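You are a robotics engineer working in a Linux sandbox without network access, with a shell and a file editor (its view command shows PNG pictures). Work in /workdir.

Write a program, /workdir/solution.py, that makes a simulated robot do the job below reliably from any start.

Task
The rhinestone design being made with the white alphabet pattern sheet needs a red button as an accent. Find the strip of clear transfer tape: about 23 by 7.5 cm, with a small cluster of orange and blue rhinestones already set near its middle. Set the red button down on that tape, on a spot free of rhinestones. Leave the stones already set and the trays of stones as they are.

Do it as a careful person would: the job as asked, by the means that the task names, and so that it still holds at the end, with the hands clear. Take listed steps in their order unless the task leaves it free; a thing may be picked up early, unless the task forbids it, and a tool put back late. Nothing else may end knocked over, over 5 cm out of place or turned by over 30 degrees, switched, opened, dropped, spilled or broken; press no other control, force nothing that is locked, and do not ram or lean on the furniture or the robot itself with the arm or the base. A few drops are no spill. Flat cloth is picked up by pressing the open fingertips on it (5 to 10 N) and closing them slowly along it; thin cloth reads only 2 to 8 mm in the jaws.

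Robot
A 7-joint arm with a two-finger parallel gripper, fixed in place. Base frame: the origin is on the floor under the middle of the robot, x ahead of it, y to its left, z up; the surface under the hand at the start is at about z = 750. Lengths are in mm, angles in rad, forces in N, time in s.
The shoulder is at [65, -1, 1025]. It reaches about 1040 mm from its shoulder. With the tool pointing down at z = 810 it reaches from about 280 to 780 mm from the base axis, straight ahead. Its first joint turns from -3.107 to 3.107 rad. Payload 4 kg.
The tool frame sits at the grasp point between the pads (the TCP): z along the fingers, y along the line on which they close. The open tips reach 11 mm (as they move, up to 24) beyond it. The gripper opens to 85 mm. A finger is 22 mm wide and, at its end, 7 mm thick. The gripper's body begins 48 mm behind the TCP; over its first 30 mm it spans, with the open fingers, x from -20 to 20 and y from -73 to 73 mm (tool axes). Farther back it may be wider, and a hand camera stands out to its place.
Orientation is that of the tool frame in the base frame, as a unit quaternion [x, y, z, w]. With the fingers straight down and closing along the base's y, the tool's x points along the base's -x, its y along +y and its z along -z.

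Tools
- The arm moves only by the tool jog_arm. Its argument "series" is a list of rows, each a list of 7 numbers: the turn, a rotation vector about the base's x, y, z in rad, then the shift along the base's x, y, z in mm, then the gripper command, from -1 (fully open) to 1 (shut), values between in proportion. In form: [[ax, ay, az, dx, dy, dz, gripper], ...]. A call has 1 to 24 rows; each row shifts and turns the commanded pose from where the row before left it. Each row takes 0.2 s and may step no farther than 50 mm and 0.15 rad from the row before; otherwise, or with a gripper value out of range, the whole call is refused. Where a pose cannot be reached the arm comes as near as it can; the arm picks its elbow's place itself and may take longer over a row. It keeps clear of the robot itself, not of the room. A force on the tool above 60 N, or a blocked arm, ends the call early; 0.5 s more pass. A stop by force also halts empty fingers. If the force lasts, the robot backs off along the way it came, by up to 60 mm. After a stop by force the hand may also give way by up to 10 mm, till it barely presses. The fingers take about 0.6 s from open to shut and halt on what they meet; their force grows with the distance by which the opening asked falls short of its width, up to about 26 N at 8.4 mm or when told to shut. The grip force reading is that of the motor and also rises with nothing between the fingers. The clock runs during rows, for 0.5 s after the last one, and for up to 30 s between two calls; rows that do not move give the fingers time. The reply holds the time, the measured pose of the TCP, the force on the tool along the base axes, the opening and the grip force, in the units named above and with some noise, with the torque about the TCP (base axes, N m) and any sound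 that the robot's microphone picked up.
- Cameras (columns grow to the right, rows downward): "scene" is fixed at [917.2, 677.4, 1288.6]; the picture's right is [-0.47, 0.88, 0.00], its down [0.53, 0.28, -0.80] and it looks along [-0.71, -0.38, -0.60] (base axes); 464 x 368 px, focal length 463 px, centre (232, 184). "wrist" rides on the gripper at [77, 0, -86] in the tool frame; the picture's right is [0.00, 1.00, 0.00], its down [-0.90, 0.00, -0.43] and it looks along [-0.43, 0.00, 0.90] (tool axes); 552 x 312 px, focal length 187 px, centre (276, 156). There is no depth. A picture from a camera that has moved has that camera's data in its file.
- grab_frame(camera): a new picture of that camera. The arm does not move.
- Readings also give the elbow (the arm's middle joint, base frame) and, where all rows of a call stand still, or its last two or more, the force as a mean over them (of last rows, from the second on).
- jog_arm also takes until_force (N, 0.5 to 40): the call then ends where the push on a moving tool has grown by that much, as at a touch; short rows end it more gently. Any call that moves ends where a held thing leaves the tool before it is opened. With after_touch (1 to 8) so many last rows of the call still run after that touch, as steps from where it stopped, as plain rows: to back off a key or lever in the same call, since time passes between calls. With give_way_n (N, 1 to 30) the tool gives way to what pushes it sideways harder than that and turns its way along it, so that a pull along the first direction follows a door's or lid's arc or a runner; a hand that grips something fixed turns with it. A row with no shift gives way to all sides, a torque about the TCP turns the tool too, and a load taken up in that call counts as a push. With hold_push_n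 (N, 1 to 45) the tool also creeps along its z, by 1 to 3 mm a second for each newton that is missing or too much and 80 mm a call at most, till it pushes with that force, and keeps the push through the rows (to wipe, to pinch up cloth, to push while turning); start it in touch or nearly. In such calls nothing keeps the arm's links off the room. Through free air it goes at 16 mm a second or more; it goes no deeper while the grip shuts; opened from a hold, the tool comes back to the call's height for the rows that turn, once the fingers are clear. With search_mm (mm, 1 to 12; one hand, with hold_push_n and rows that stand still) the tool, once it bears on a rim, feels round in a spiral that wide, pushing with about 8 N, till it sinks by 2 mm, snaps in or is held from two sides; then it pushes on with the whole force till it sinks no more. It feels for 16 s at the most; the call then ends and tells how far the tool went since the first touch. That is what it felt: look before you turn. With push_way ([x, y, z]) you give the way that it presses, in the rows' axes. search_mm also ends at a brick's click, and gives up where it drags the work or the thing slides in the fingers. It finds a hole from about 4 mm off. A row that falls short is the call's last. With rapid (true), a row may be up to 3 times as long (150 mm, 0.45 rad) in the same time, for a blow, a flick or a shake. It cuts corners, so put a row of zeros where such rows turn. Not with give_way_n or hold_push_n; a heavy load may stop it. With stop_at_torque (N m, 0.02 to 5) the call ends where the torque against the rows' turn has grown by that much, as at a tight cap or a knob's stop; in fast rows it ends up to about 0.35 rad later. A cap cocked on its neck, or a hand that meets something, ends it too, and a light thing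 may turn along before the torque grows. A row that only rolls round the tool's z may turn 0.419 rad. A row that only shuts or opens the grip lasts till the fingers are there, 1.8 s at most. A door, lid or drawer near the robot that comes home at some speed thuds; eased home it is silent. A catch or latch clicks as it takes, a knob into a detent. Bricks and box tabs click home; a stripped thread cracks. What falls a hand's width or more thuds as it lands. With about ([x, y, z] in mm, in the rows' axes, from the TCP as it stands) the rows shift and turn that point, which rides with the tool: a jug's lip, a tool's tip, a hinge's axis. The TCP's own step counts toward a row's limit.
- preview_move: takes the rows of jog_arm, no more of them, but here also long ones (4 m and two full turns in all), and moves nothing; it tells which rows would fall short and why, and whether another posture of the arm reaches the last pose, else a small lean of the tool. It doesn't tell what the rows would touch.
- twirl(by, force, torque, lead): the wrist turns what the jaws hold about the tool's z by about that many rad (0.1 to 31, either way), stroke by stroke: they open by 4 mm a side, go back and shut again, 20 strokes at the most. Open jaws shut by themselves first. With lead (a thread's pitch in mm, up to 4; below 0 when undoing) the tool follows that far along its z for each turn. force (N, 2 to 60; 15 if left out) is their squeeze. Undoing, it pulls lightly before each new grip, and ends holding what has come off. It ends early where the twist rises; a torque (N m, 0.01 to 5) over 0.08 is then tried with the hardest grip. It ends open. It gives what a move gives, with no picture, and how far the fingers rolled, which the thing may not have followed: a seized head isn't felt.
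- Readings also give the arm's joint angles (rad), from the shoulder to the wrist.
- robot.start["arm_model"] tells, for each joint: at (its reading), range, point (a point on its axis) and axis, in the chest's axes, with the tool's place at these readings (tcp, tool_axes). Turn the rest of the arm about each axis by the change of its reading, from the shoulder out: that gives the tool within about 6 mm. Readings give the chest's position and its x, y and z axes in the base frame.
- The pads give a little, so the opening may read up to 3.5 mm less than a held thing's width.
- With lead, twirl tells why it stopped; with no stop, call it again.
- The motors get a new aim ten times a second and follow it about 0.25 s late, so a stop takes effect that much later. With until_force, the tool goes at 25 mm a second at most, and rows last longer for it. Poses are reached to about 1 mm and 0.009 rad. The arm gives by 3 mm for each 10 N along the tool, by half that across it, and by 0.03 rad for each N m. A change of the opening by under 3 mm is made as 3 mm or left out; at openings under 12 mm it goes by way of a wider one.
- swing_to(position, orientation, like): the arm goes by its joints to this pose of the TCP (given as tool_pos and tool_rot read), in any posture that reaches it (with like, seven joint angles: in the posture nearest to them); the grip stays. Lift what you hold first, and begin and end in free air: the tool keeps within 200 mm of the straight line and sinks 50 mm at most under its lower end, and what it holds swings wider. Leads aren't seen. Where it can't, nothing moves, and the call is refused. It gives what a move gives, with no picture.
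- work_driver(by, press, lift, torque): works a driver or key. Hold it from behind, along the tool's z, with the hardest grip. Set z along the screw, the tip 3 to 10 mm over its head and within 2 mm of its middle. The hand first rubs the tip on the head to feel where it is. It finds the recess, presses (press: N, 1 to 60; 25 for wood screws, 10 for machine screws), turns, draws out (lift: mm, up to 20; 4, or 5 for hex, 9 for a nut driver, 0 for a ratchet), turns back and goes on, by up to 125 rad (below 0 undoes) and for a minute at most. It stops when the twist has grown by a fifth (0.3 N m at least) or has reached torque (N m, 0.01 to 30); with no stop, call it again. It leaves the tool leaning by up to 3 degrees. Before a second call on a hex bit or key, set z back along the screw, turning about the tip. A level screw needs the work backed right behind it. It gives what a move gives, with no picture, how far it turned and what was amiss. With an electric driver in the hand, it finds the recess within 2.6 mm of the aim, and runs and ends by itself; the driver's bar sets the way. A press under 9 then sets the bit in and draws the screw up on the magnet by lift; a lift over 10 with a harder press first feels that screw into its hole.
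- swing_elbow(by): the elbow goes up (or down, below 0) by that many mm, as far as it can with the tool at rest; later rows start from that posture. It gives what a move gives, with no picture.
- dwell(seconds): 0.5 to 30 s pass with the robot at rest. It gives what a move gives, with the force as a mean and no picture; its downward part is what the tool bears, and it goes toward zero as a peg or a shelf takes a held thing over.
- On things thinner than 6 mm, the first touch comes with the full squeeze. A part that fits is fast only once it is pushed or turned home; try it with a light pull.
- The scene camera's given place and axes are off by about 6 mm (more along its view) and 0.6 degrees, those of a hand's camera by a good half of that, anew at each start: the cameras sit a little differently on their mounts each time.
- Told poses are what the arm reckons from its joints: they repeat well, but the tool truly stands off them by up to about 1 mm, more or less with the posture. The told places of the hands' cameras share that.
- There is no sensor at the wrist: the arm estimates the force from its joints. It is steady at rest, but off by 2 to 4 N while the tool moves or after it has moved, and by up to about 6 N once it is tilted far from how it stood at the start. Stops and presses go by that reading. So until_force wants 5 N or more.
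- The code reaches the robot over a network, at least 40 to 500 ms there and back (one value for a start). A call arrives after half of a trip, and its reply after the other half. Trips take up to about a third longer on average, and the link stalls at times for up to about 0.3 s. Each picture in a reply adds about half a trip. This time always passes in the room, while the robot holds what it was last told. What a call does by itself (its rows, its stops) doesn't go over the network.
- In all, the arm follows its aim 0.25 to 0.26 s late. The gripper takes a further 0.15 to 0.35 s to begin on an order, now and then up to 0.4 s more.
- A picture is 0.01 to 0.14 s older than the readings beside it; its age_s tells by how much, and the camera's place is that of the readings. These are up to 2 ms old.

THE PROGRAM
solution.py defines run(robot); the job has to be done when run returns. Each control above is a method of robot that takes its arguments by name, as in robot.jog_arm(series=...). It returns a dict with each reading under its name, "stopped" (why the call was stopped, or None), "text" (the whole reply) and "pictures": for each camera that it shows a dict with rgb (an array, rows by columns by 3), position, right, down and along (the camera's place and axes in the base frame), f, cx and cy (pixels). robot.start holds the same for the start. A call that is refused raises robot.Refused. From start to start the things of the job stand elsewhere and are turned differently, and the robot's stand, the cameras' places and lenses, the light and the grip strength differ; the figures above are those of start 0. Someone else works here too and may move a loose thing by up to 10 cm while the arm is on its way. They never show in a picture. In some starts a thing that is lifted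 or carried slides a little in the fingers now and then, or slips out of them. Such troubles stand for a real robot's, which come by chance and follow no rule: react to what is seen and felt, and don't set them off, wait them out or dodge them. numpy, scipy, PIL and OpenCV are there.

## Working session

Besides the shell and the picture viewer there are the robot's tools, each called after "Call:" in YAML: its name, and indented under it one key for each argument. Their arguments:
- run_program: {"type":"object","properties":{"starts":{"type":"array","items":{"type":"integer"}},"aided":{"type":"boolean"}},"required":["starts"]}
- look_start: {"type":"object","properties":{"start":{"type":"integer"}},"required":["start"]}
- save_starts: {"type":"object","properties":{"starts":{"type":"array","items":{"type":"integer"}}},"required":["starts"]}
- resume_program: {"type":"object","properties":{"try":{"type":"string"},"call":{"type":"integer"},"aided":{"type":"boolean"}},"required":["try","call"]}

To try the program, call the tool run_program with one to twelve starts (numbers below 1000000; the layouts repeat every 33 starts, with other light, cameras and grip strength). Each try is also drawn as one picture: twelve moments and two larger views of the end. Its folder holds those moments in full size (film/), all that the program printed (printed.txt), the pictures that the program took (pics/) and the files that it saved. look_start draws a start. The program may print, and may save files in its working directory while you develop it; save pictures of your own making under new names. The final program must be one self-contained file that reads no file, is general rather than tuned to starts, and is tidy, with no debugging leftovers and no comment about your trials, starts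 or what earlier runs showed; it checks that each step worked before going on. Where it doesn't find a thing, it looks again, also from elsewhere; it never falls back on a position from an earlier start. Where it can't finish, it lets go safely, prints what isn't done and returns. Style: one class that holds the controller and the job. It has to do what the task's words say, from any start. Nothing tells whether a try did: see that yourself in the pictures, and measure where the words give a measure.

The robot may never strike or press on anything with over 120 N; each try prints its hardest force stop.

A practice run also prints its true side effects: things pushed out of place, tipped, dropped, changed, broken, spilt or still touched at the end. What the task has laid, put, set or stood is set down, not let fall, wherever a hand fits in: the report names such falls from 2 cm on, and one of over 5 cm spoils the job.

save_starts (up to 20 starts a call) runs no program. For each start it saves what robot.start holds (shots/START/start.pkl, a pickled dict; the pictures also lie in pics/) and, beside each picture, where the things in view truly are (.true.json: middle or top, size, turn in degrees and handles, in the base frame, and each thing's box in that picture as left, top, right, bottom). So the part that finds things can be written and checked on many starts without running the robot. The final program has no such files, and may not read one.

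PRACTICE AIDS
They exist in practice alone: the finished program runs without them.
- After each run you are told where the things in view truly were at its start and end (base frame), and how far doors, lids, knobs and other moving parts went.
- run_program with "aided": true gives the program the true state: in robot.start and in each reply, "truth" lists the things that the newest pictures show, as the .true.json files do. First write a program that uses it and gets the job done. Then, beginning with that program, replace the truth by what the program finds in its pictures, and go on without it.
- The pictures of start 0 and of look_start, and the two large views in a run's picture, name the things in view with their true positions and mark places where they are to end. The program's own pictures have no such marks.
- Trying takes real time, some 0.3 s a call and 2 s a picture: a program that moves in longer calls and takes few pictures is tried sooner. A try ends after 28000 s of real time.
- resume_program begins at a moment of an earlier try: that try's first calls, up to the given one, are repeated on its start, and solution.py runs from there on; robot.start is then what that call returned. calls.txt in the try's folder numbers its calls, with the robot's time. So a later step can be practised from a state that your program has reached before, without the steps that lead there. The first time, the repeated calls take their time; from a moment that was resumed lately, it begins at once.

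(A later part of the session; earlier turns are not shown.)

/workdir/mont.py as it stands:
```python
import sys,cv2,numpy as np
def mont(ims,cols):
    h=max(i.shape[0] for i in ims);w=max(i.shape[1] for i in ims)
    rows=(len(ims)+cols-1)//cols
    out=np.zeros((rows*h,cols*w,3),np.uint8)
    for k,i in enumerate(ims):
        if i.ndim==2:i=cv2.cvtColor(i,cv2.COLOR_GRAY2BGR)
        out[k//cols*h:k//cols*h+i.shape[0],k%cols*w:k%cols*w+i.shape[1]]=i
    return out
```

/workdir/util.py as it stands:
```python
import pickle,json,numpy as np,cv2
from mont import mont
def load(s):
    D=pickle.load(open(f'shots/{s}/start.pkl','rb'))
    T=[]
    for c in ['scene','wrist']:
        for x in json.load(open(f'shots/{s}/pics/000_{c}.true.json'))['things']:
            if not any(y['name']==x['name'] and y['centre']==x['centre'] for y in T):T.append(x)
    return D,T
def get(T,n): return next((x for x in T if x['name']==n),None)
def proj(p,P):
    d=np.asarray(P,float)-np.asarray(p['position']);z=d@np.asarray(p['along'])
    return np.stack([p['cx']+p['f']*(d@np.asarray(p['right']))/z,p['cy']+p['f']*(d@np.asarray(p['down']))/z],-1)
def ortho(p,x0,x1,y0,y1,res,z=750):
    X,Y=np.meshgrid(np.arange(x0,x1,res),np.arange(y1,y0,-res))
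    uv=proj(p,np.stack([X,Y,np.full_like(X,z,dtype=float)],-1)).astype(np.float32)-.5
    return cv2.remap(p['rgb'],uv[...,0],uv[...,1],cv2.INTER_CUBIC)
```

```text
near aim [515. 294. 843.] 22.2 [515.1, 293.6, 842.8] [0.959, 0.284, 0.001, -0.002] F [-2.1, -0.2, -1.3] w 36.3 0.1 [0.836, 0.771, 0.469, 1.461, -0.391, 0.997, 0.307] None []

start 23: the program ran to its end; ended at 23 s after 23 calls; force stops 0; side effects: none; picture: runs/004_start23/film.png
truly, at the start (base frame, mm): button middle [453.0, 509.0, 752.0], turned -95.0 degrees; transfer tape middle [241.0, 488.0, 750.0], its own corners [[355.0, 518.0, 750.0], [129.0, 525.0, 750.0], [127.0, 457.0, 750.0], [353.0, 450.0, 750.0]], 100% lying open; roll of transfer tape middle [585.0, 385.0, 784.0], turned 180.0 degrees; pot lid middle [663.0, 368.0, 772.0], turned 180.0 degrees; wax picker middle [343.0, 399.0, 753.0], turned 131.0 degrees; pot lid middle [727.0, 370.0, 772.0], turned 180.0 degrees; pink sorting tray middle [596.0, 497.0, 755.0], turned -85.0 degrees; pot lid middle [794.0, 366.0, 772.0], turned 180.0 degrees; pattern sheet middle [250.0, 500.0, 750.0], its own corners [[403.0, 598.0, 750.0], [107.0, 612.0, 750.0], [97.0, 402.0, 750.0], [394.0, 388.0, 750.0]], 100% lying open; pot lid middle [793.0, 438.0, 772.0], turned 180.0 degrees
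truly, at the end (base frame, mm): button middle [453.0, 509.0, 752.0], turned -95.0 degrees; transfer tape middle [241.0, 488.0, 750.0], its own corners [[355.0, 518.0, 750.0], [129.0, 525.0, 750.0], [127.0, 457.0, 750.0], [353.0, 450.0, 750.0]], 100% lying open; button middle [460.0, 642.0, 752.0], turned 180.0 degrees; pink sorting tray middle [596.0, 497.0, 755.0], turned -85.0 degrees; wax picker middle [343.0, 399.0, 753.0], turned 131.0 degrees; roll of transfer tape middle [585.0, 385.0, 784.0], turned 180.0 degrees; stone brush middle [570.0, 672.0, 755.0], turned -88.0 degrees; pattern sheet middle [250.0, 500.0, 750.0], its own corners [[403.0, 598.0, 750.0], [107.0, 612.0, 750.0], [97.0, 402.0, 750.0], [394.0, 388.0, 750.0]], 100% lying open; tray of blue stones middle [253.0, 591.0, 756.0], turned 89.0 degrees; pot lid middle [663.0, 435.0, 772.0], turned 180.0 degrees; blue stone pot middle [663.0, 435.0, 761.0], turned 180.0 degrees; pot lid middle [663.0, 368.0, 772.0], turned 180.0 degrees; red stone pot middle [663.0, 368.0, 761.0], turned 180.0 degrees; tray of orange stones middle [176.0, 642.0, 755.0], turned -46.0 degrees; tray of green stones middle [98.0, 505.0, 755.0], turned 67.0 degrees; tray of purple stones middle [88.0, 586.0, 755.0], turned 131.0 degrees
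truly, parts that move: tweezer leg turns from 0 (shut) to 4 (open) degrees: -0 at the start, -0 to -0 on the way, -0 at the end
turn aim [ 485.4  245.5 1001.4] 2.2 [484.9, 245.3, 1001.3] [0.503, 0.864, 0.0, 0.0] F [0.6, 0.0, 0.5] w 85.3 0.1 [0.422, 0.475, -0.159, 1.389, 0.075, 1.285, 1.503] None []
look aim [227.1 450.5 950. ] 4.8 [226.9, 451.5, 949.4] [0.819, 0.574, -0.001, 0.0] F [1.5, 0.2, 0.0] w 85.3 0.1 [1.176, 0.494, -0.056, 1.527, 0.026, 1.122, -0.014] None []
look aim [239.8 448.  890. ] 6.6 [240.7, 447.7, 890.6] [0.718, 0.696, -0.002, -0.001] F [-0.4, 0.4, 0.8] w 85.3 0.0 [1.098, 0.574, -0.133, 1.607, 0.084, 0.969, 0.283] None []
look aim [239.5 438.  835. ] 8.0 [239.9, 437.9, 835.2] [0.719, 0.695, 0.003, 0.001] F [1.6, -0.7, 0.8] w 85.3 0.1 [1.1, 0.635, -0.122, 1.714, 0.108, 0.794, 0.264] None []
look aim [284.4 436.6 835. ] 9.3 [284.8, 436.5, 835.0] [0.716, 0.698, -0.001, -0.001] F [-0.7, -0.4, 1.0] w 85.3 0.1 [1.023, 0.668, -0.106, 1.646, 0.086, 0.834, 0.384] None []
look aim [194.5 439.4 835. ] 11.1 [193.5, 438.9, 834.9] [0.719, 0.695, 0.0, 0.0] F [1.3, -0.8, -0.6] w 85.3 0.1 [1.203, 0.613, -0.106, 1.763, 0.089, 0.771, 0.185] None []
look aim [249.3 432.7 800. ] 12.4 [249.1, 433.1, 799.3] [0.719, 0.695, -0.001, -0.001] F [-0.1, -0.1, 0.3] w 85.3 0.1 [1.084, 0.7, -0.11, 1.74, 0.105, 0.709, 0.293] None []
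up aim [239.5 438.  860. ] 13.8 [239.5, 438.1, 861.1] [0.716, 0.698, 0.002, 0.001] F [1.3, 1.3, 0.3] w 85.3 0.1 [1.1, 0.595, -0.126, 1.686, 0.098, 0.864, 0.278] None []
over aim [416.3 461.5 870. ] 15.5 [417.4, 461.6, 869.5] [0.898, 0.44, -0.002, 0.0] F [0.2, -1.3, 0.0] w 85.3 0.1 [0.937, 0.801, 0.056, 1.225, -0.047, 1.121, 0.035] None []
grip 36 17.4 [416.9, 461.6, 869.8] [0.897, 0.442, -0.001, 0.0] F [0.1, -1.4, 0.3] w 36.4 0.2 [0.939, 0.798, 0.058, 1.23, -0.044, 1.115, 0.033] None []
near aim [453. 509. 808.] 19.5 [453.8, 509.6, 809.0] [0.897, 0.442, 0.0, 0.0] F [0.6, 0.2, 1.0] w 36.4 0.1 [0.934, 1.012, 0.054, 0.981, -0.051, 1.15, 0.03] None []
near aim [453. 509. 783.] 20.8 [451.8, 508.7, 782.8] [0.899, 0.438, -0.001, 0.0] F [-0.2, -0.8, -0.5] w 36.4 0.0 [0.935, 1.042, 0.054, 1.007, -0.052, 1.096, 0.021] None []
near aim [453. 509. 843.] 22.8 [453.9, 509.2, 842.2] [0.897, 0.441, 0.002, 0.0] F [0.7, -0.7, 0.0] w 36.4 0.0 [0.932, 0.974, 0.051, 0.953, -0.044, 1.213, 0.026] None []

start 25: the program ran to its end; ended at 24 s after 23 calls; force stops 0; side effects: none; picture: runs/004_start25/film.png
truly, at the start (base frame, mm): button middle [510.0, 212.0, 752.0], turned 49.0 degrees; transfer tape middle [762.0, 41.0, 750.0], its own corners [[732.0, 155.0, 750.0], [725.0, -71.0, 750.0], [793.0, -73.0, 750.0], [800.0, 153.0, 750.0]], 100% lying open; tweezer leg middle [552.0, 302.0, 754.0], turned to -0.0 degrees (shut 0.0, open 4.0); tweezers middle [545.0, 307.0, 754.0], turned -90.0 degrees; button middle [636.0, 260.0, 752.0], turned -90.0 degrees; tray of orange stones middle [608.0, -24.0, 755.0], turned 44.0 degrees; tray of blue stones middle [658.0, 53.0, 756.0], turned 179.0 degrees; stone brush middle [578.0, 370.0, 755.0], turned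 2.0 degrees; pattern sheet middle [750.0, 50.0, 750.0], its own corners [[652.0, 203.0, 750.0], [638.0, -94.0, 750.0], [848.0, -103.0, 750.0], [862.0, 193.0, 750.0]], 100% lying open; yellow sorting tray middle [519.0, -195.0, 755.0], turned -70.0 degrees; tray of purple stones middle [664.0, -113.0, 755.0], turned -139.0 degrees
truly, at the end (base frame, mm): button middle [510.0, 212.0, 752.0], turned 49.0 degrees; transfer tape middle [762.0, 41.0, 750.0], its own corners [[732.0, 155.0, 750.0], [725.0, -71.0, 750.0], [793.0, -73.0, 750.0], [800.0, 153.0, 750.0]], 100% lying open; tweezer leg middle [552.0, 302.0, 754.0], turned to -0.0 degrees (shut 0.0, open 4.0); tweezers middle [545.0, 307.0, 754.0], turned -90.0 degrees; button middle [636.0, 260.0, 752.0], turned -90.0 degrees; stone brush middle [578.0, 370.0, 755.0], turned 2.0 degrees; tray of blue stones middle [658.0, 53.0, 756.0], turned 179.0 degrees; tray of orange stones middle [608.0, -24.0, 755.0], turned 44.0 degrees; pattern sheet middle [750.0, 50.0, 750.0], its own corners [[652.0, 203.0, 750.0], [638.0, -94.0, 750.0], [848.0, -103.0, 750.0], [862.0, 193.0, 750.0]], 100% lying open; pink sorting tray middle [753.0, 396.0, 755.0], turned 5.0 degrees; tray of purple stones middle [664.0, -113.0, 755.0], turned -139.0 degrees; black patch middle [580.0, 578.0, 762.0], its own corners [[485.0, 695.0, 762.0], [506.0, 446.0, 762.0], [676.0, 461.0, 762.0], [654.0, 710.0, 762.0]], 100% lying open; pressing mat middle [580.0, 580.0, 756.0], turned -90.0 degrees; roll of transfer tape middle [865.0, 385.0, 784.0], turned -90.0 degrees; yellow sorting tray middle [519.0, -195.0, 755.0], turned -70.0 degrees; tray of green stones middle [744.0, -103.0, 755.0], turned 157.0 degrees
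truly, parts that move: tweezer leg turns from 0 (shut) to 4 (open) degrees: -0 at the start, -0 to -0 on the way, -0 at the end
turn aim [ 438.6  141.  1022.1] 2.4 [438.4, 141.0, 1021.7] [0.571, 0.821, -0.001, 0.001] F [-0.8, -1.6, -0.2] w 85.1 0.1 [-0.087, 0.311, -0.592, 1.628, 0.182, 1.258, 1.388] None []
look aim [722.1  38.7 950. ] 5.9 [722.8, 38.9, 950.2] [1.0, 0.029, -0.001, -0.001] F [0.2, -1.2, -1.1] w 85.1 0.2 [0.04, 0.984, -0.061, 0.583, 0.049, 1.576, -0.016] None []
look aim [722.   42.2 890. ] 7.5 [722.0, 42.5, 890.6] [1.0, -0.014, 0.004, 0.0] F [-0.7, -0.3, -1.2] w 85.1 0.1 [0.047, 0.99, -0.045, 0.761, 0.038, 1.382, -0.108] None []
look aim [712.   42.5 835. ] 8.8 [711.6, 42.2, 835.0] [1.0, -0.014, -0.001, 0.0] F [-2.9, -0.1, -1.0] w 85.1 0.0 [0.045, 1.012, -0.045, 0.894, 0.04, 1.236, -0.112] None []
look aim [713.4  87.5 835. ] 10.2 [713.9, 88.0, 834.9] [1.0, -0.019, 0.001, 0.003] F [-0.7, -0.4, 0.1] w 85.1 0.0 [0.122, 1.031, -0.037, 0.853, 0.038, 1.257, -0.188] None []
look aim [710.6  -2.4 835. ] 11.8 [710.1, -3.5, 835.0] [1.0, -0.016, -0.002, -0.003] F [0.6, -0.8, 1.3] w 85.1 0.1 [-0.028, 1.005, -0.047, 0.909, 0.037, 1.23, -0.042] None []
look aim [707.3  52.7 800. ] 13.1 [707.1, 53.4, 799.3] [1.0, -0.012, -0.001, 0.003] F [0.7, -0.9, 0.8] w 85.1 0.1 [0.068, 1.044, -0.037, 0.948, 0.04, 1.154, -0.127] None []
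up aim [712.   42.5 860. ] 14.4 [712.2, 42.9, 860.4] [1.0, -0.015, 0.0, -0.004] F [-0.3, -0.9, -1.0] w 85.1 0.1 [0.044, 0.988, -0.044, 0.864, 0.03, 1.29, -0.106] None []
over aim [455.7 186.4 870. ] 17.4 [456.8, 185.9, 870.4] [0.976, 0.216, 0.001, 0.0] F [-0.4, 0.0, 0.2] w 85.1 0.0 [0.312, 0.52, -0.178, 1.798, 0.119, 0.831, -0.11] None []
grip 36 20.0 [455.5, 186.0, 870.4] [0.976, 0.216, 0.001, 0.0] F [-1.2, 0.2, -0.6] w 35.5 0.0 [0.312, 0.518, -0.178, 1.801, 0.119, 0.829, -0.112] None []
near aim [510. 212. 808.] 21.4 [510.3, 211.5, 807.0] [0.976, 0.219, 0.0, 0.002] F [-1.5, -0.8, 0.1] w 35.5 0.0 [0.332, 0.731, -0.171, 1.641, 0.168, 0.784, -0.138] None []
near aim [510. 212. 783.] 22.4 [509.7, 212.0, 783.9] [0.976, 0.219, 0.001, 0.002] F [-1.2, -1.0, 0.7] w 35.5 0.0 [0.34, 0.77, -0.161, 1.658, 0.176, 0.726, -0.145] None []
near aim [510. 212. 843.] 23.8 [510.4, 212.4, 843.1] [0.976, 0.219, 0.002, -0.002] F [-0.2, -1.4, -0.6] w 35.5 0.0 [0.318, 0.674, -0.187, 1.613, 0.148, 0.867, -0.119] None []

start 30: the program ran to its end; ended at 20 s after 23 calls; force stops 0; side effects: none; picture: runs/004_start30/film.png
truly, at the start (base frame, mm): button middle [717.0, -214.0, 752.0], turned -103.0 degrees; transfer tape middle [488.0, -91.0, 750.0], its own corners [[519.0, -205.0, 750.0], [525.0, 21.0, 750.0], [457.0, 23.0, 750.0], [450.0, -203.0, 750.0]], 100% lying open; button middle [595.0, -310.0, 752.0], turned 90.0 degrees; tray of blue stones middle [592.0, -103.0, 756.0], turned -1.0 degrees; tweezer leg middle [698.0, -352.0, 754.0], turned to -0.0 degrees (shut 0.0, open 4.0); pattern sheet middle [500.0, -100.0, 750.0], its own corners [[598.0, -253.0, 750.0], [612.0, 44.0, 750.0], [402.0, 53.0, 750.0], [388.0, -243.0, 750.0]], 100% lying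 open; tweezers middle [705.0, -357.0, 754.0], turned 90.0 degrees; wax picker middle [399.0, -193.0, 753.0], turned 41.0 degrees; stone brush middle [672.0, -420.0, 755.0], turned -178.0 degrees; pink sorting tray middle [498.0, -446.0, 755.0], turned -175.0 degrees; tray of orange stones middle [642.0, -25.0, 755.0], turned -136.0 degrees; roll of transfer tape middle [385.0, -435.0, 784.0], turned 90.0 degrees; pot lid middle [435.0, -513.0, 772.0], turned 90.0 degrees; tray of purple stones middle [586.0, 63.0, 755.0], turned 41.0 degrees; blue stone pot middle [435.0, -513.0, 761.0], turned 90.0 degrees; tray of green stones middle [505.0, 53.0, 755.0], turned -23.0 degrees
truly, at the end (base frame, mm): button middle [717.0, -214.0, 752.0], turned -103.0 degrees; transfer tape middle [488.0, -91.0, 750.0], its own corners [[519.0, -205.0, 750.0], [525.0, 21.0, 750.0], [457.0, 23.0, 750.0], [450.0, -203.0, 750.0]], 100% lying open; tweezer leg middle [698.0, -352.0, 754.0], turned to -0.0 degrees (shut 0.0, open 4.0); tweezers middle [705.0, -357.0, 754.0], turned 90.0 degrees; button middle [595.0, -310.0, 752.0], turned 90.0 degrees; tray of blue stones middle [592.0, -103.0, 756.0], turned -1.0 degrees; tray of orange stones middle [642.0, -25.0, 755.0], turned -136.0 degrees; stone brush middle [672.0, -420.0, 755.0], turned -178.0 degrees; pattern sheet middle [500.0, -100.0, 750.0], its own corners [[598.0, -253.0, 750.0], [612.0, 44.0, 750.0], [402.0, 53.0, 750.0], [388.0, -243.0, 750.0]], 100% lying open; tray of purple stones middle [586.0, 63.0, 755.0], turned 41.0 degrees; pink sorting tray middle [498.0, -446.0, 755.0], turned -175.0 degrees; wax picker middle [399.0, -193.0, 753.0], turned 41.0 degrees; tray of green stones middle [505.0, 53.0, 755.0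], turned -23.0 degrees; yellow sorting tray middle [731.0, 145.0, 755.0], turned 110.0 degrees; roll of transfer tape middle [385.0, -435.0, 784.0], turned 90.0 degrees; pot lid middle [435.0, -513.0, 772.0], turned 90.0 degrees
truly, parts that move: tweezer leg turns from 0 (shut) to 4 (open) degrees: -0 at the start, -0 to -0 on the way, -0 at the end
turn aim [ 578.6 -240.5  938.5] 2.4 [578.5, -240.6, 938.7] [-0.54, 0.842, 0.001, -0.002] F [0.7, 0.7, -1.9] w 85.3 0.1 [-0.237, 0.723, 0.394, 1.185, -0.267, 1.288, -1.384] None []
look aim [448.9 -82.7 950. ] 5.6 [447.6, -83.7, 950.0] [0.994, -0.107, -0.002, -0.003] F [-1.7, 1.5, 0.6] w 85.3 0.0 [-0.246, 0.316, -0.035, 1.81, 0.007, 1.019, -0.007] None []
look aim [448.  -89.9 890. ] 6.8 [449.3, -89.3, 890.7] [1.0, -0.014, 0.0, -0.001] F [-1.0, 0.6, 2.4] w 85.3 0.1 [-0.281, 0.41, -0.068, 1.899, 0.035, 0.834, 0.168] None []
look aim [438.  -89.7 835. ] 7.9 [437.4, -90.5, 834.7] [1.0, -0.015, 0.001, -0.001] F [1.0, 0.6, 0.0] w 85.3 0.1 [-0.283, 0.496, -0.059, 2.004, 0.044, 0.644, 0.168] None []
look aim [ 436.8 -134.7  835. ] 9.0 [437.1, -134.8, 834.8] [1.0, -0.011, 0.0, 0.003] F [0.9, 1.8, -2.1] w 85.3 0.1 [-0.384, 0.515, -0.056, 1.963, 0.052, 0.665, 0.272] None []
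look aim [439.2 -44.7 835. ] 10.4 [438.5, -43.8, 835.0] [1.0, -0.01, 0.001, 0.0] F [0.1, -0.2, 0.8] w 85.3 0.0 [-0.161, 0.483, -0.056, 2.025, 0.044, 0.634, 0.054] None []
look aim [432.8 -99.5 800. ] 11.5 [433.3, -100.4, 799.4] [1.0, -0.015, 0.0, -0.002] F [0.1, 0.4, 0.0] w 85.3 0.0 [-0.311, 0.571, -0.056, 2.037, 0.051, 0.536, 0.19] None []
up aim [438.  -89.7 860. ] 12.6 [437.9, -89.2, 860.9] [1.0, -0.016, -0.002, 0.003] F [1.1, 0.2, -0.9] w 85.3 0.0 [-0.272, 0.443, -0.056, 1.97, 0.045, 0.731, 0.155] None []
over aim [ 660.  -195.4  870. ] 14.6 [660.4, -195.2, 870.0] [0.988, -0.154, -0.002, -0.001] F [-0.6, -0.4, 2.8] w 85.3 0.0 [-0.302, 0.918, 0.037, 0.979, -0.033, 1.248, 0.026] None []
grip 36 16.2 [659.7, -195.1, 869.8] [0.988, -0.155, -0.001, -0.001] F [0.4, -0.5, 1.3] w 35.7 0.1 [-0.304, 0.915, 0.037, 0.986, -0.033, 1.243, 0.024] None []
near aim [ 717. -214.  808.] 17.4 [717.7, -214.4, 808.3] [0.987, -0.159, 0.0, -0.001] F [0.5, 0.1, 0.7] w 35.7 0.0 [-0.305, 1.161, 0.045, 0.648, -0.044, 1.333, 0.016] None []
near aim [ 717. -214.  783.] 18.4 [716.5, -214.2, 783.1] [0.988, -0.154, 0.004, 0.0] F [0.3, 1.0, -0.9] w 35.7 0.1 [-0.305, 1.176, 0.042, 0.698, -0.044, 1.262, 0.024] None []
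near aim [ 717. -214.  843.] 19.6 [716.8, -213.9, 841.9] [0.987, -0.159, -0.002, 0.003] F [-1.8, 1.4, -1.5] w 35.7 0.1 [-0.3, 1.134, 0.051, 0.599, -0.04, 1.412, 0.01] None []

start 32: the program ran to its end; ended at 25 s after 23 calls; force stops 0; side effects: none; picture: runs/004_start32/film.png
truly, at the start (base frame, mm): button middle [627.0, 369.0, 752.0], turned -15.0 degrees; transfer tape middle [409.0, 281.0, 750.0], its own corners [[511.0, 222.0, 750.0], [357.0, 386.0, 750.0], [307.0, 340.0, 750.0], [462.0, 175.0, 750.0]], 100% lying open; tray of green stones middle [320.0, 394.0, 755.0], turned 22.0 degrees; pattern sheet middle [424.0, 283.0, 750.0], its own corners [[602.0, 244.0, 750.0], [402.0, 463.0, 750.0], [247.0, 322.0, 750.0], [447.0, 102.0, 750.0]], 100% lying open; tray of purple stones middle [370.0, 458.0, 755.0], turned 86.0 degrees; tray of blue stones middle [491.0, 345.0, 756.0], turned 44.0 degrees; wax picker middle [418.0, 146.0, 753.0], turned 86.0 degrees; tray of orange stones middle [472.0, 436.0, 755.0], turned -91.0 degrees; yellow sorting tray middle [415.0, 620.0, 755.0], turned 155.0 degrees; button middle [670.0, 231.0, 752.0], turned 135.0 degrees; squeegee middle [311.0, 700.0, 756.0], turned -147.0 degrees
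truly, at the end (base frame, mm): button middle [627.0, 369.0, 752.0], turned -15.0 degrees; transfer tape middle [409.0, 281.0, 750.0], its own corners [[511.0, 222.0, 750.0], [357.0, 386.0, 750.0], [307.0, 340.0, 750.0], [462.0, 175.0, 750.0]], 100% lying open; button middle [670.0, 231.0, 752.0], turned 135.0 degrees; tray of blue stones middle [491.0, 345.0, 756.0], turned 44.0 degrees; tweezer leg middle [743.0, 244.0, 754.0], turned to -0.0 degrees (shut 0.0, open 4.0); tray of orange stones middle [472.0, 436.0, 755.0], turned -91.0 degrees; tweezers middle [751.0, 246.0, 754.0], turned 135.0 degrees; pattern sheet middle [424.0, 283.0, 750.0], its own corners [[602.0, 244.0, 750.0], [402.0, 463.0, 750.0], [247.0, 322.0, 750.0], [447.0, 102.0, 750.0]], 100% lying open; stone brush middle [772.0, 178.0, 755.0], turned -133.0 degrees; tray of purple stones middle [370.0, 458.0, 755.0], turned 86.0 degrees; wax picker middle [418.0, 146.0, 753.0], turned 86.0 degrees; tray of green stones middle [320.0, 394.0, 755.0], turned 22.0 degrees; yellow sorting tray middle [415.0, 620.0, 755.0], turned 155.0 degrees; pink sorting tray middle [667.0, 36.0, 755.0], turned -130.0 degrees; roll of transfer tape middle [580.0, -35.0, 784.0], turned 135.0 degrees; pot lid middle [670.0, -55.0, 772.0], turned 135.0 degrees
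truly, parts that move: tweezer leg turns from 0 (shut) to 4 (open) degrees: -0 at the start, -0 to -0 on the way, -0 at the end
turn aim [331.9 308.8 965. ] 1.9 [332.2, 308.6, 965.2] [0.354, 0.935, -0.001, 0.0] F [0.6, 1.1, 0.2] w 85.1 0.1 [0.934, 0.325, 0.117, 1.74, -0.044, 1.08, 1.614] None []
look aim [377.8 255.9 950. ] 5.2 [377.2, 255.1, 949.2] [0.942, 0.335, -0.001, -0.002] F [-1.6, -1.5, -0.3] w 85.1 0.0 [1.058, 0.354, 0.518, 1.796, -0.204, 1.044, 0.222] None []
look aim [379.8 253.6 890. ] 7.3 [380.0, 253.7, 890.8] [0.931, 0.365, -0.001, 0.003] F [1.0, 0.6, 0.0] w 85.1 0.0 [1.025, 0.449, 0.489, 1.881, -0.26, 0.878, 0.337] None []
look aim [372.6 246.8 835. ] 8.9 [372.6, 247.5, 834.3] [0.929, 0.37, 0.002, -0.001] F [-1.1, 0.9, -0.4] w 85.1 0.0 [0.97, 0.529, 0.421, 1.984, -0.328, 0.691, 0.412] None []
look aim [403.4 214.  835. ] 10.4 [403.3, 212.8, 834.4] [0.929, 0.369, 0.001, -0.002] F [1.7, 0.4, -0.5] w 85.1 0.1 [0.843, 0.536, 0.41, 1.967, -0.325, 0.7, 0.522] None []
look aim [341.7 279.6 835. ] 12.2 [341.5, 281.0, 836.0] [0.93, 0.368, 0.0, 0.004] F [1.5, -1.0, -2.0] w 85.1 0.1 [1.105, 0.529, 0.443, 1.979, -0.33, 0.707, 0.295] None []
look aim [375.8 236.1 800. ] 14.0 [376.1, 235.3, 799.3] [0.93, 0.367, 0.0, -0.001] F [-1.2, -0.6, -1.6] w 85.1 0.1 [0.901, 0.595, 0.374, 2.025, -0.382, 0.588, 0.487] None []
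up aim [372.6 246.8 860. ] 15.7 [372.5, 246.4, 860.8] [0.93, 0.368, 0.0, -0.001] F [1.0, 0.8, -0.4] w 85.1 0.0 [0.983, 0.476, 0.44, 1.955, -0.286, 0.77, 0.375] None []
over aim [576.7 336.3 870. ] 18.0 [576.4, 337.2, 869.9] [0.959, 0.285, 0.0, -0.001] F [-0.7, -0.7, -0.7] w 85.1 0.1 [0.785, 0.904, 0.478, 1.077, -0.393, 1.244, 0.234] None []
grip 36 20.6 [576.1, 336.9, 869.9] [0.959, 0.285, 0.0, 0.0] F [-1.1, -1.3, -0.4] w 35.6 0.0 [0.787, 0.904, 0.478, 1.079, -0.393, 1.243, 0.234] None []
near aim [627. 369. 808.] 22.0 [627.4, 368.8, 807.4] [0.959, 0.284, -0.002, 0.0] F [0.8, -1.9, 1.2] w 35.6 0.0 [0.717, 1.129, 0.449, 0.773, -0.419, 1.307, 0.178] None []
near aim [627. 369. 783.] 23.5 [626.8, 368.9, 783.8] [0.959, 0.285, 0.0, 0.0] F [1.5, 0.8, 1.1] w 35.6 0.0 [0.719, 1.152, 0.44, 0.803, -0.422, 1.255, 0.187] None []
near aim [627. 369. 843.] 25.1 [627.4, 368.7, 843.1] [0.959, 0.285, 0.001, 0.0] F [1.9, 0.8, -1.7] w 35.6 0.0 [0.71, 1.091, 0.442, 0.738, -0.398, 1.372, 0.164] None []
```

```bash
cd /workdir; ls runs/004_start0/pics; cat >> util.py <<'E'
import glob,os
def runpics(d):
    out=[]
    for f in sorted(glob.glob(d+'/pics/*.png')):
        p=json.load(open(f[:-4]+'.json'));p={k:(np.array(v) if isinstance(v,list) else v) for k,v in p.items()}
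        p['rgb']=cv2.imread(f)[...,::-1].copy();p['name']=os.path.basename(f)[:-4];out.append(p)
    return out
E
python3 -c "
from util import *
ims=[]
for s in [0,7,25]:
    P=[p for p in runpics(f'runs/004_start{s}') if 'wrist' in p['name']][1:]
    ims+=[P[i]['rgb'][...,::-1] for i in [0,2,5,6,7,8]]
cv2.imwrite('v/a.png',mont(ims,3))
"
```

```text
000_scene.json
000_scene.png
000_wrist.json
000_wrist.png
003_wrist.json
003_wrist.png
004_scene.json
004_scene.png
006_wrist.json
006_wrist.png
008_wrist.json
008_wrist.png
010_wrist.json
010_wrist.png
012_wrist.json
012_wrist.png
015_wrist.json
015_wrist.png
018_wrist.json
018_wrist.png
022_wrist.json
022_wrist.png
024_wrist.json
024_wrist.png
```

View /workdir/v/a.png

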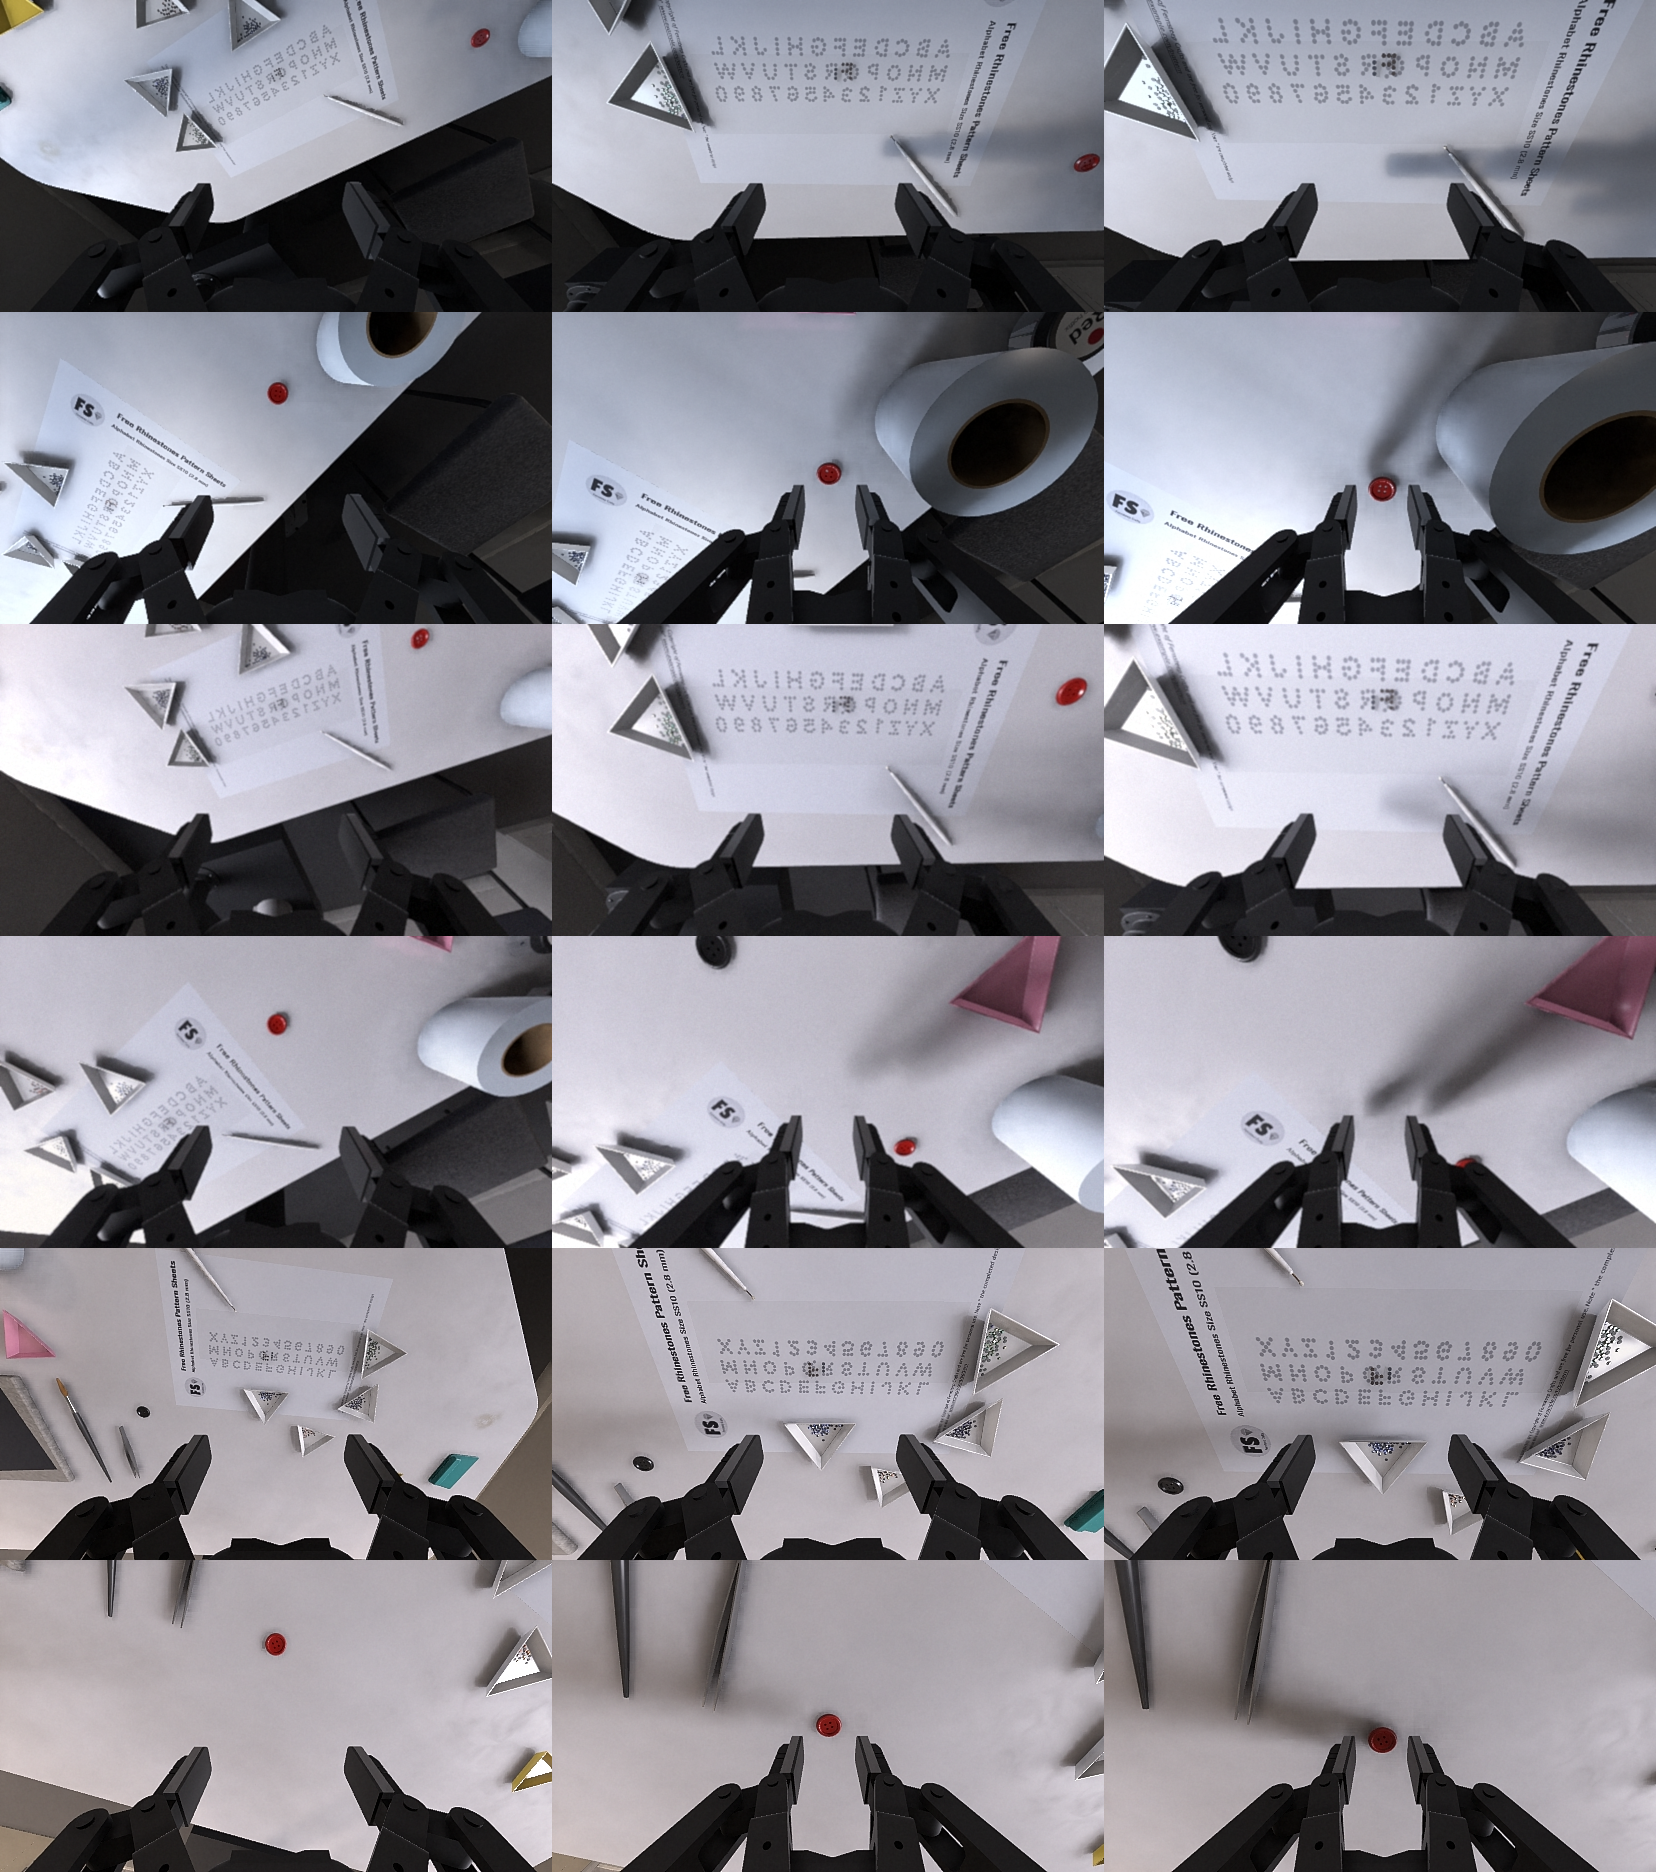

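```bash
cd /workdir; cat >> util.py <<'E'
def frame_of(T):
    t=get(T,'transfer tape');o=np.array(t['own_corners']);u=o[0]-o[1]+o[3]-o[2];u/=np.linalg.norm(u)
    return o.mean(0),u,np.cross([0,0,1],u)
def ortho2(p,c,u,hx,hy,res):
    v=np.cross([0,0,1],u)
    A,B=np.meshgrid(np.arange(-hx,hx,res),np.arange(hy,-hy,-res))
    uv=proj(p,c+A[...,None]*u+B[...,None]*v).astype(np.float32)-.5
    return cv2.remap(p['rgb'],uv[...,0],uv[...,1],cv2.INTER_LINEAR)
SS=[0,1,4,5,7,8,11,17,23,25,30,32]
E
python3 -c "
from util import *
ims=[]
for s in SS:
    D,T=load(s);c,u,v=frame_of(T)
    P=[p for p in runpics(f'runs/004_start{s}') if 'wrist' in p['name']][1:]
    o=ortho2(P[2],c,u,150,60,.5).astype(np.float32)
    g=np.log(o.mean(2)+1);gc=cv2.morphologyEx(cv2.GaussianBlur(g,(0,0),1.5),cv2.MORPH_CLOSE,np.ones((11,11)))
    e=g-cv2.GaussianBlur(gc,(0,0),30)
    ims.append(np.clip(150+e*1500,0,255).astype(np.uint8))
cv2.imwrite('v/a.png',mont(ims,3))
ims=[]
for s in SS:
    D,T=load(s);c,u,v=frame_of(T)
    P=[p for p in runpics(f'runs/004_start{s}') if 'wrist' in p['name']][1:]
    ims.append(ortho2(P[5],c+15*u+10*v,u,40,30,.2)[...,::-1])
cv2.imwrite('v/b.png',mont(ims,4))
"
```

```text
(no output)
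```

View /workdir/v/a.png

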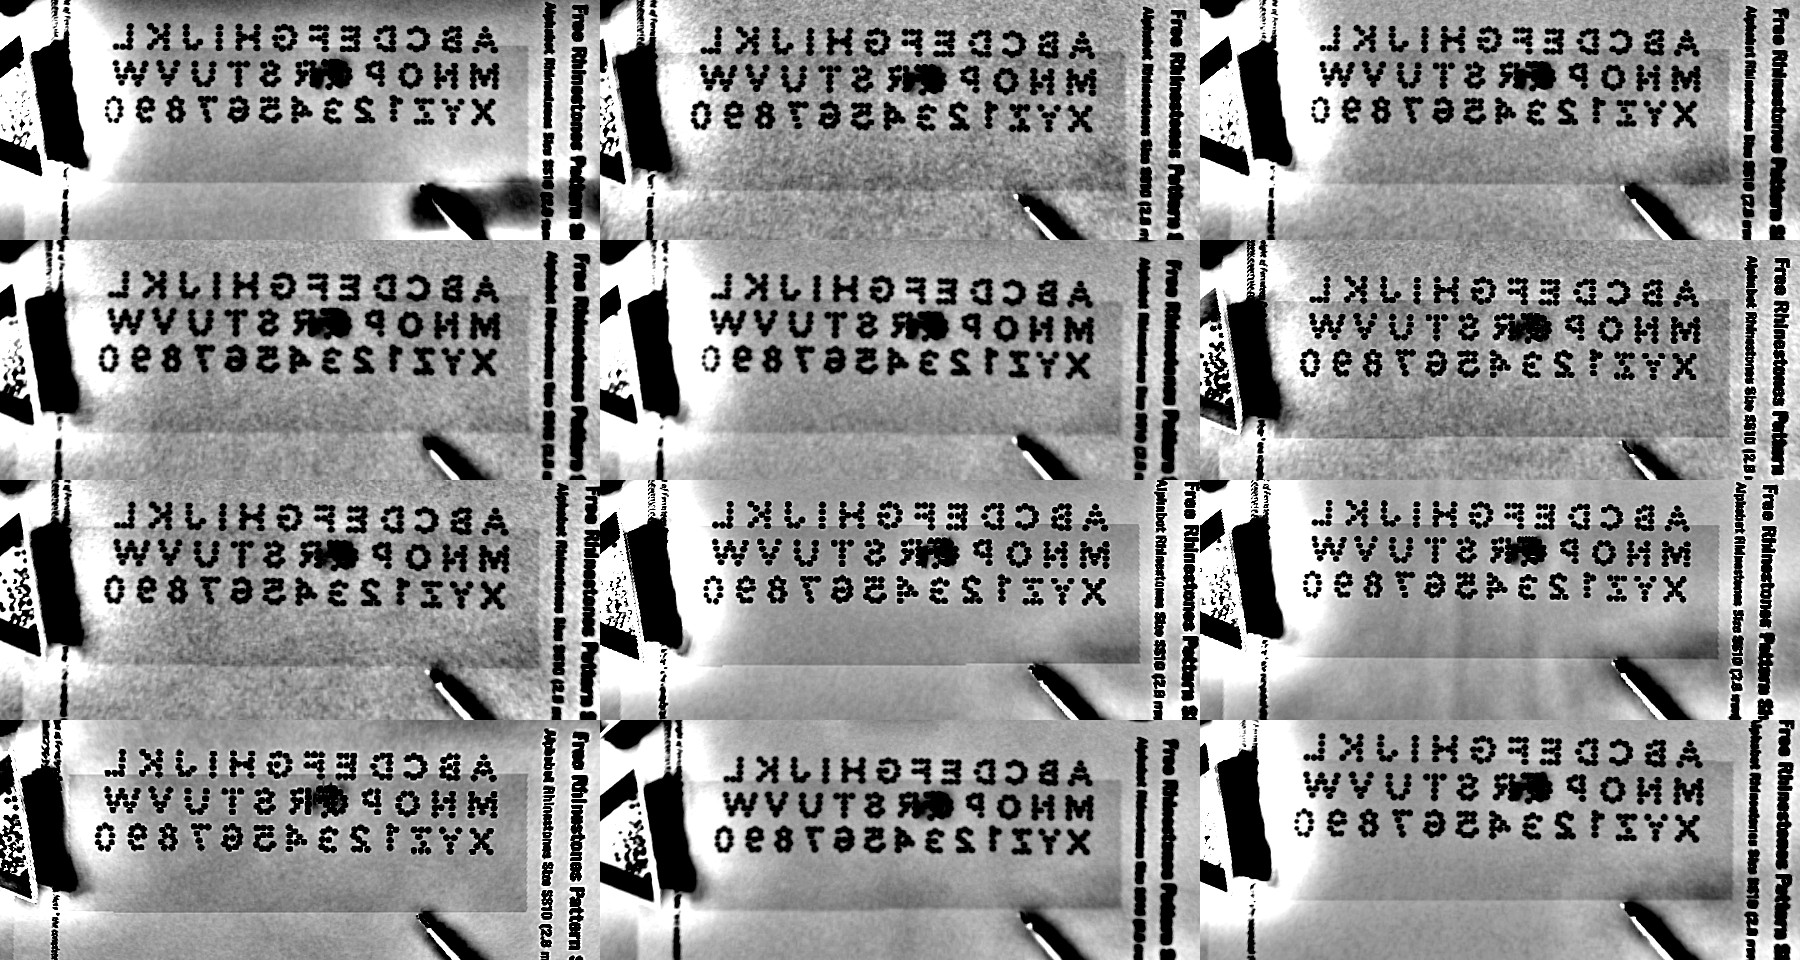

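View /workdir/v/b.png

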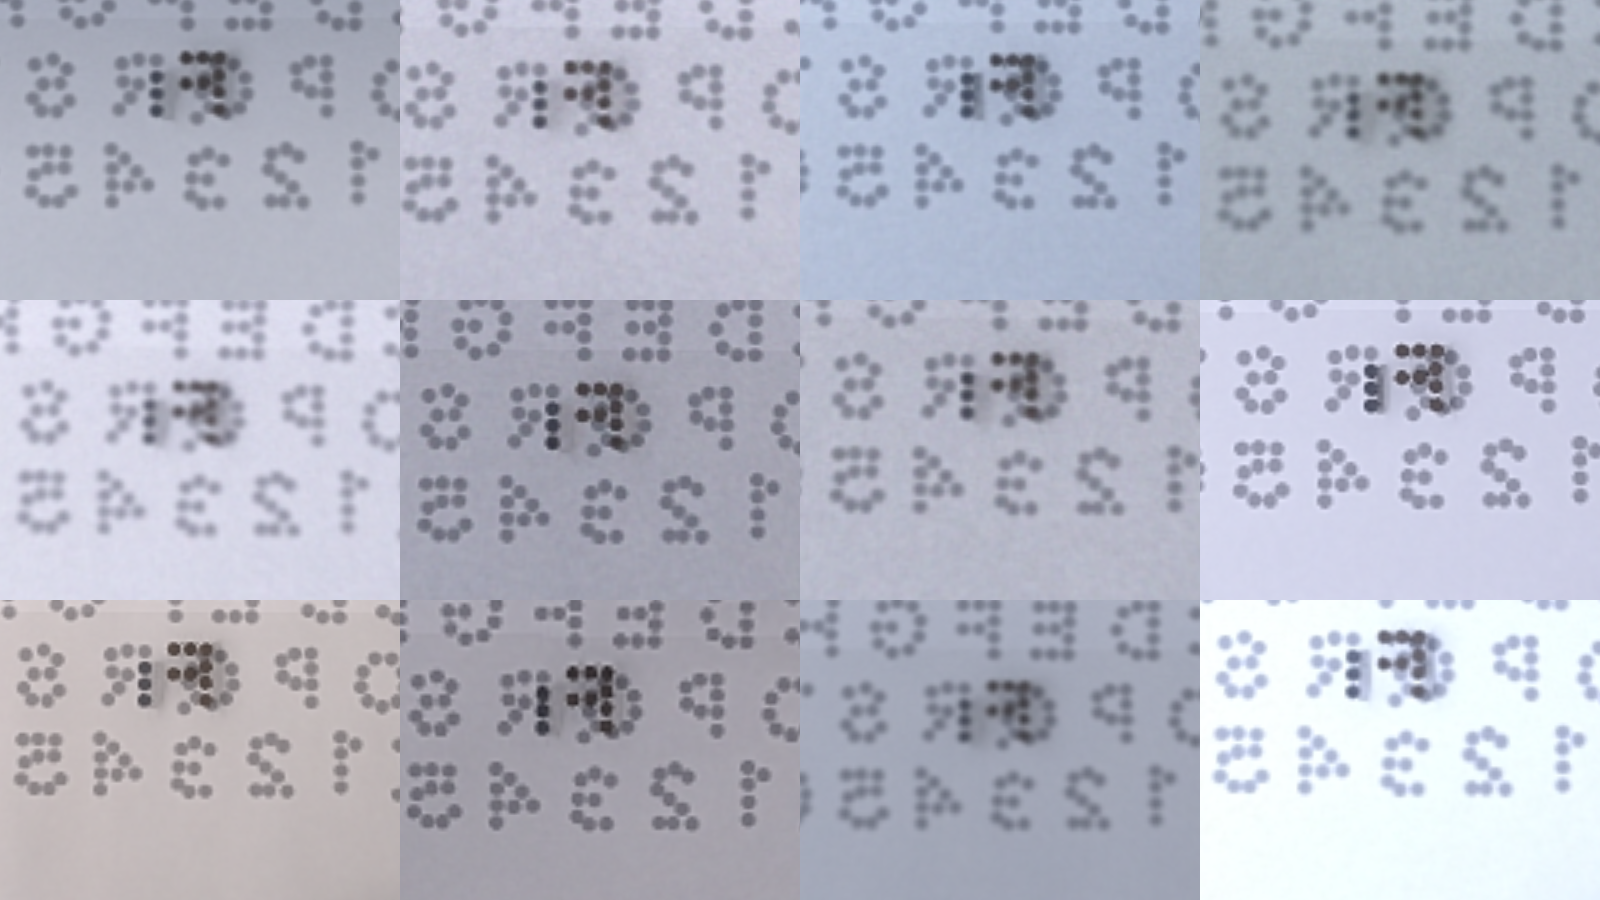

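```bash
cd /workdir; python3 -c "
from util import *
ims=[]
for s in SS:
    P=[p for p in runpics(f'runs/004_start{s}') if 'wrist' in p['name']][1:]
    p=P[7];g=(255*(p['rgb'][150:230,226:326,::-1]/255.)**.6).astype(np.uint8)
    i=cv2.resize(g,None,fx=4,fy=4,interpolation=cv2.INTER_NEAREST)
    cam=dict(position=[77,0,-86],right=[0,1,0],down=[-.9024,0,-.4309],along=[-.4309,0,.9024],f=p['f'],cx=p['cx'],cy=p['cy'])
    for x in (11,-11):
      for y in (18,25,-18,-25):
        for z in (23.2,-14):
          q=(proj(cam,[x,y,z])-[226,150])*4;cv2.circle(i,(int(q[0]),int(q[1])),2,(0,255,0),-1)
    ims.append(i)
cv2.imwrite('v/a.png',mont(ims,4))
"
```

```text
(no output)
```

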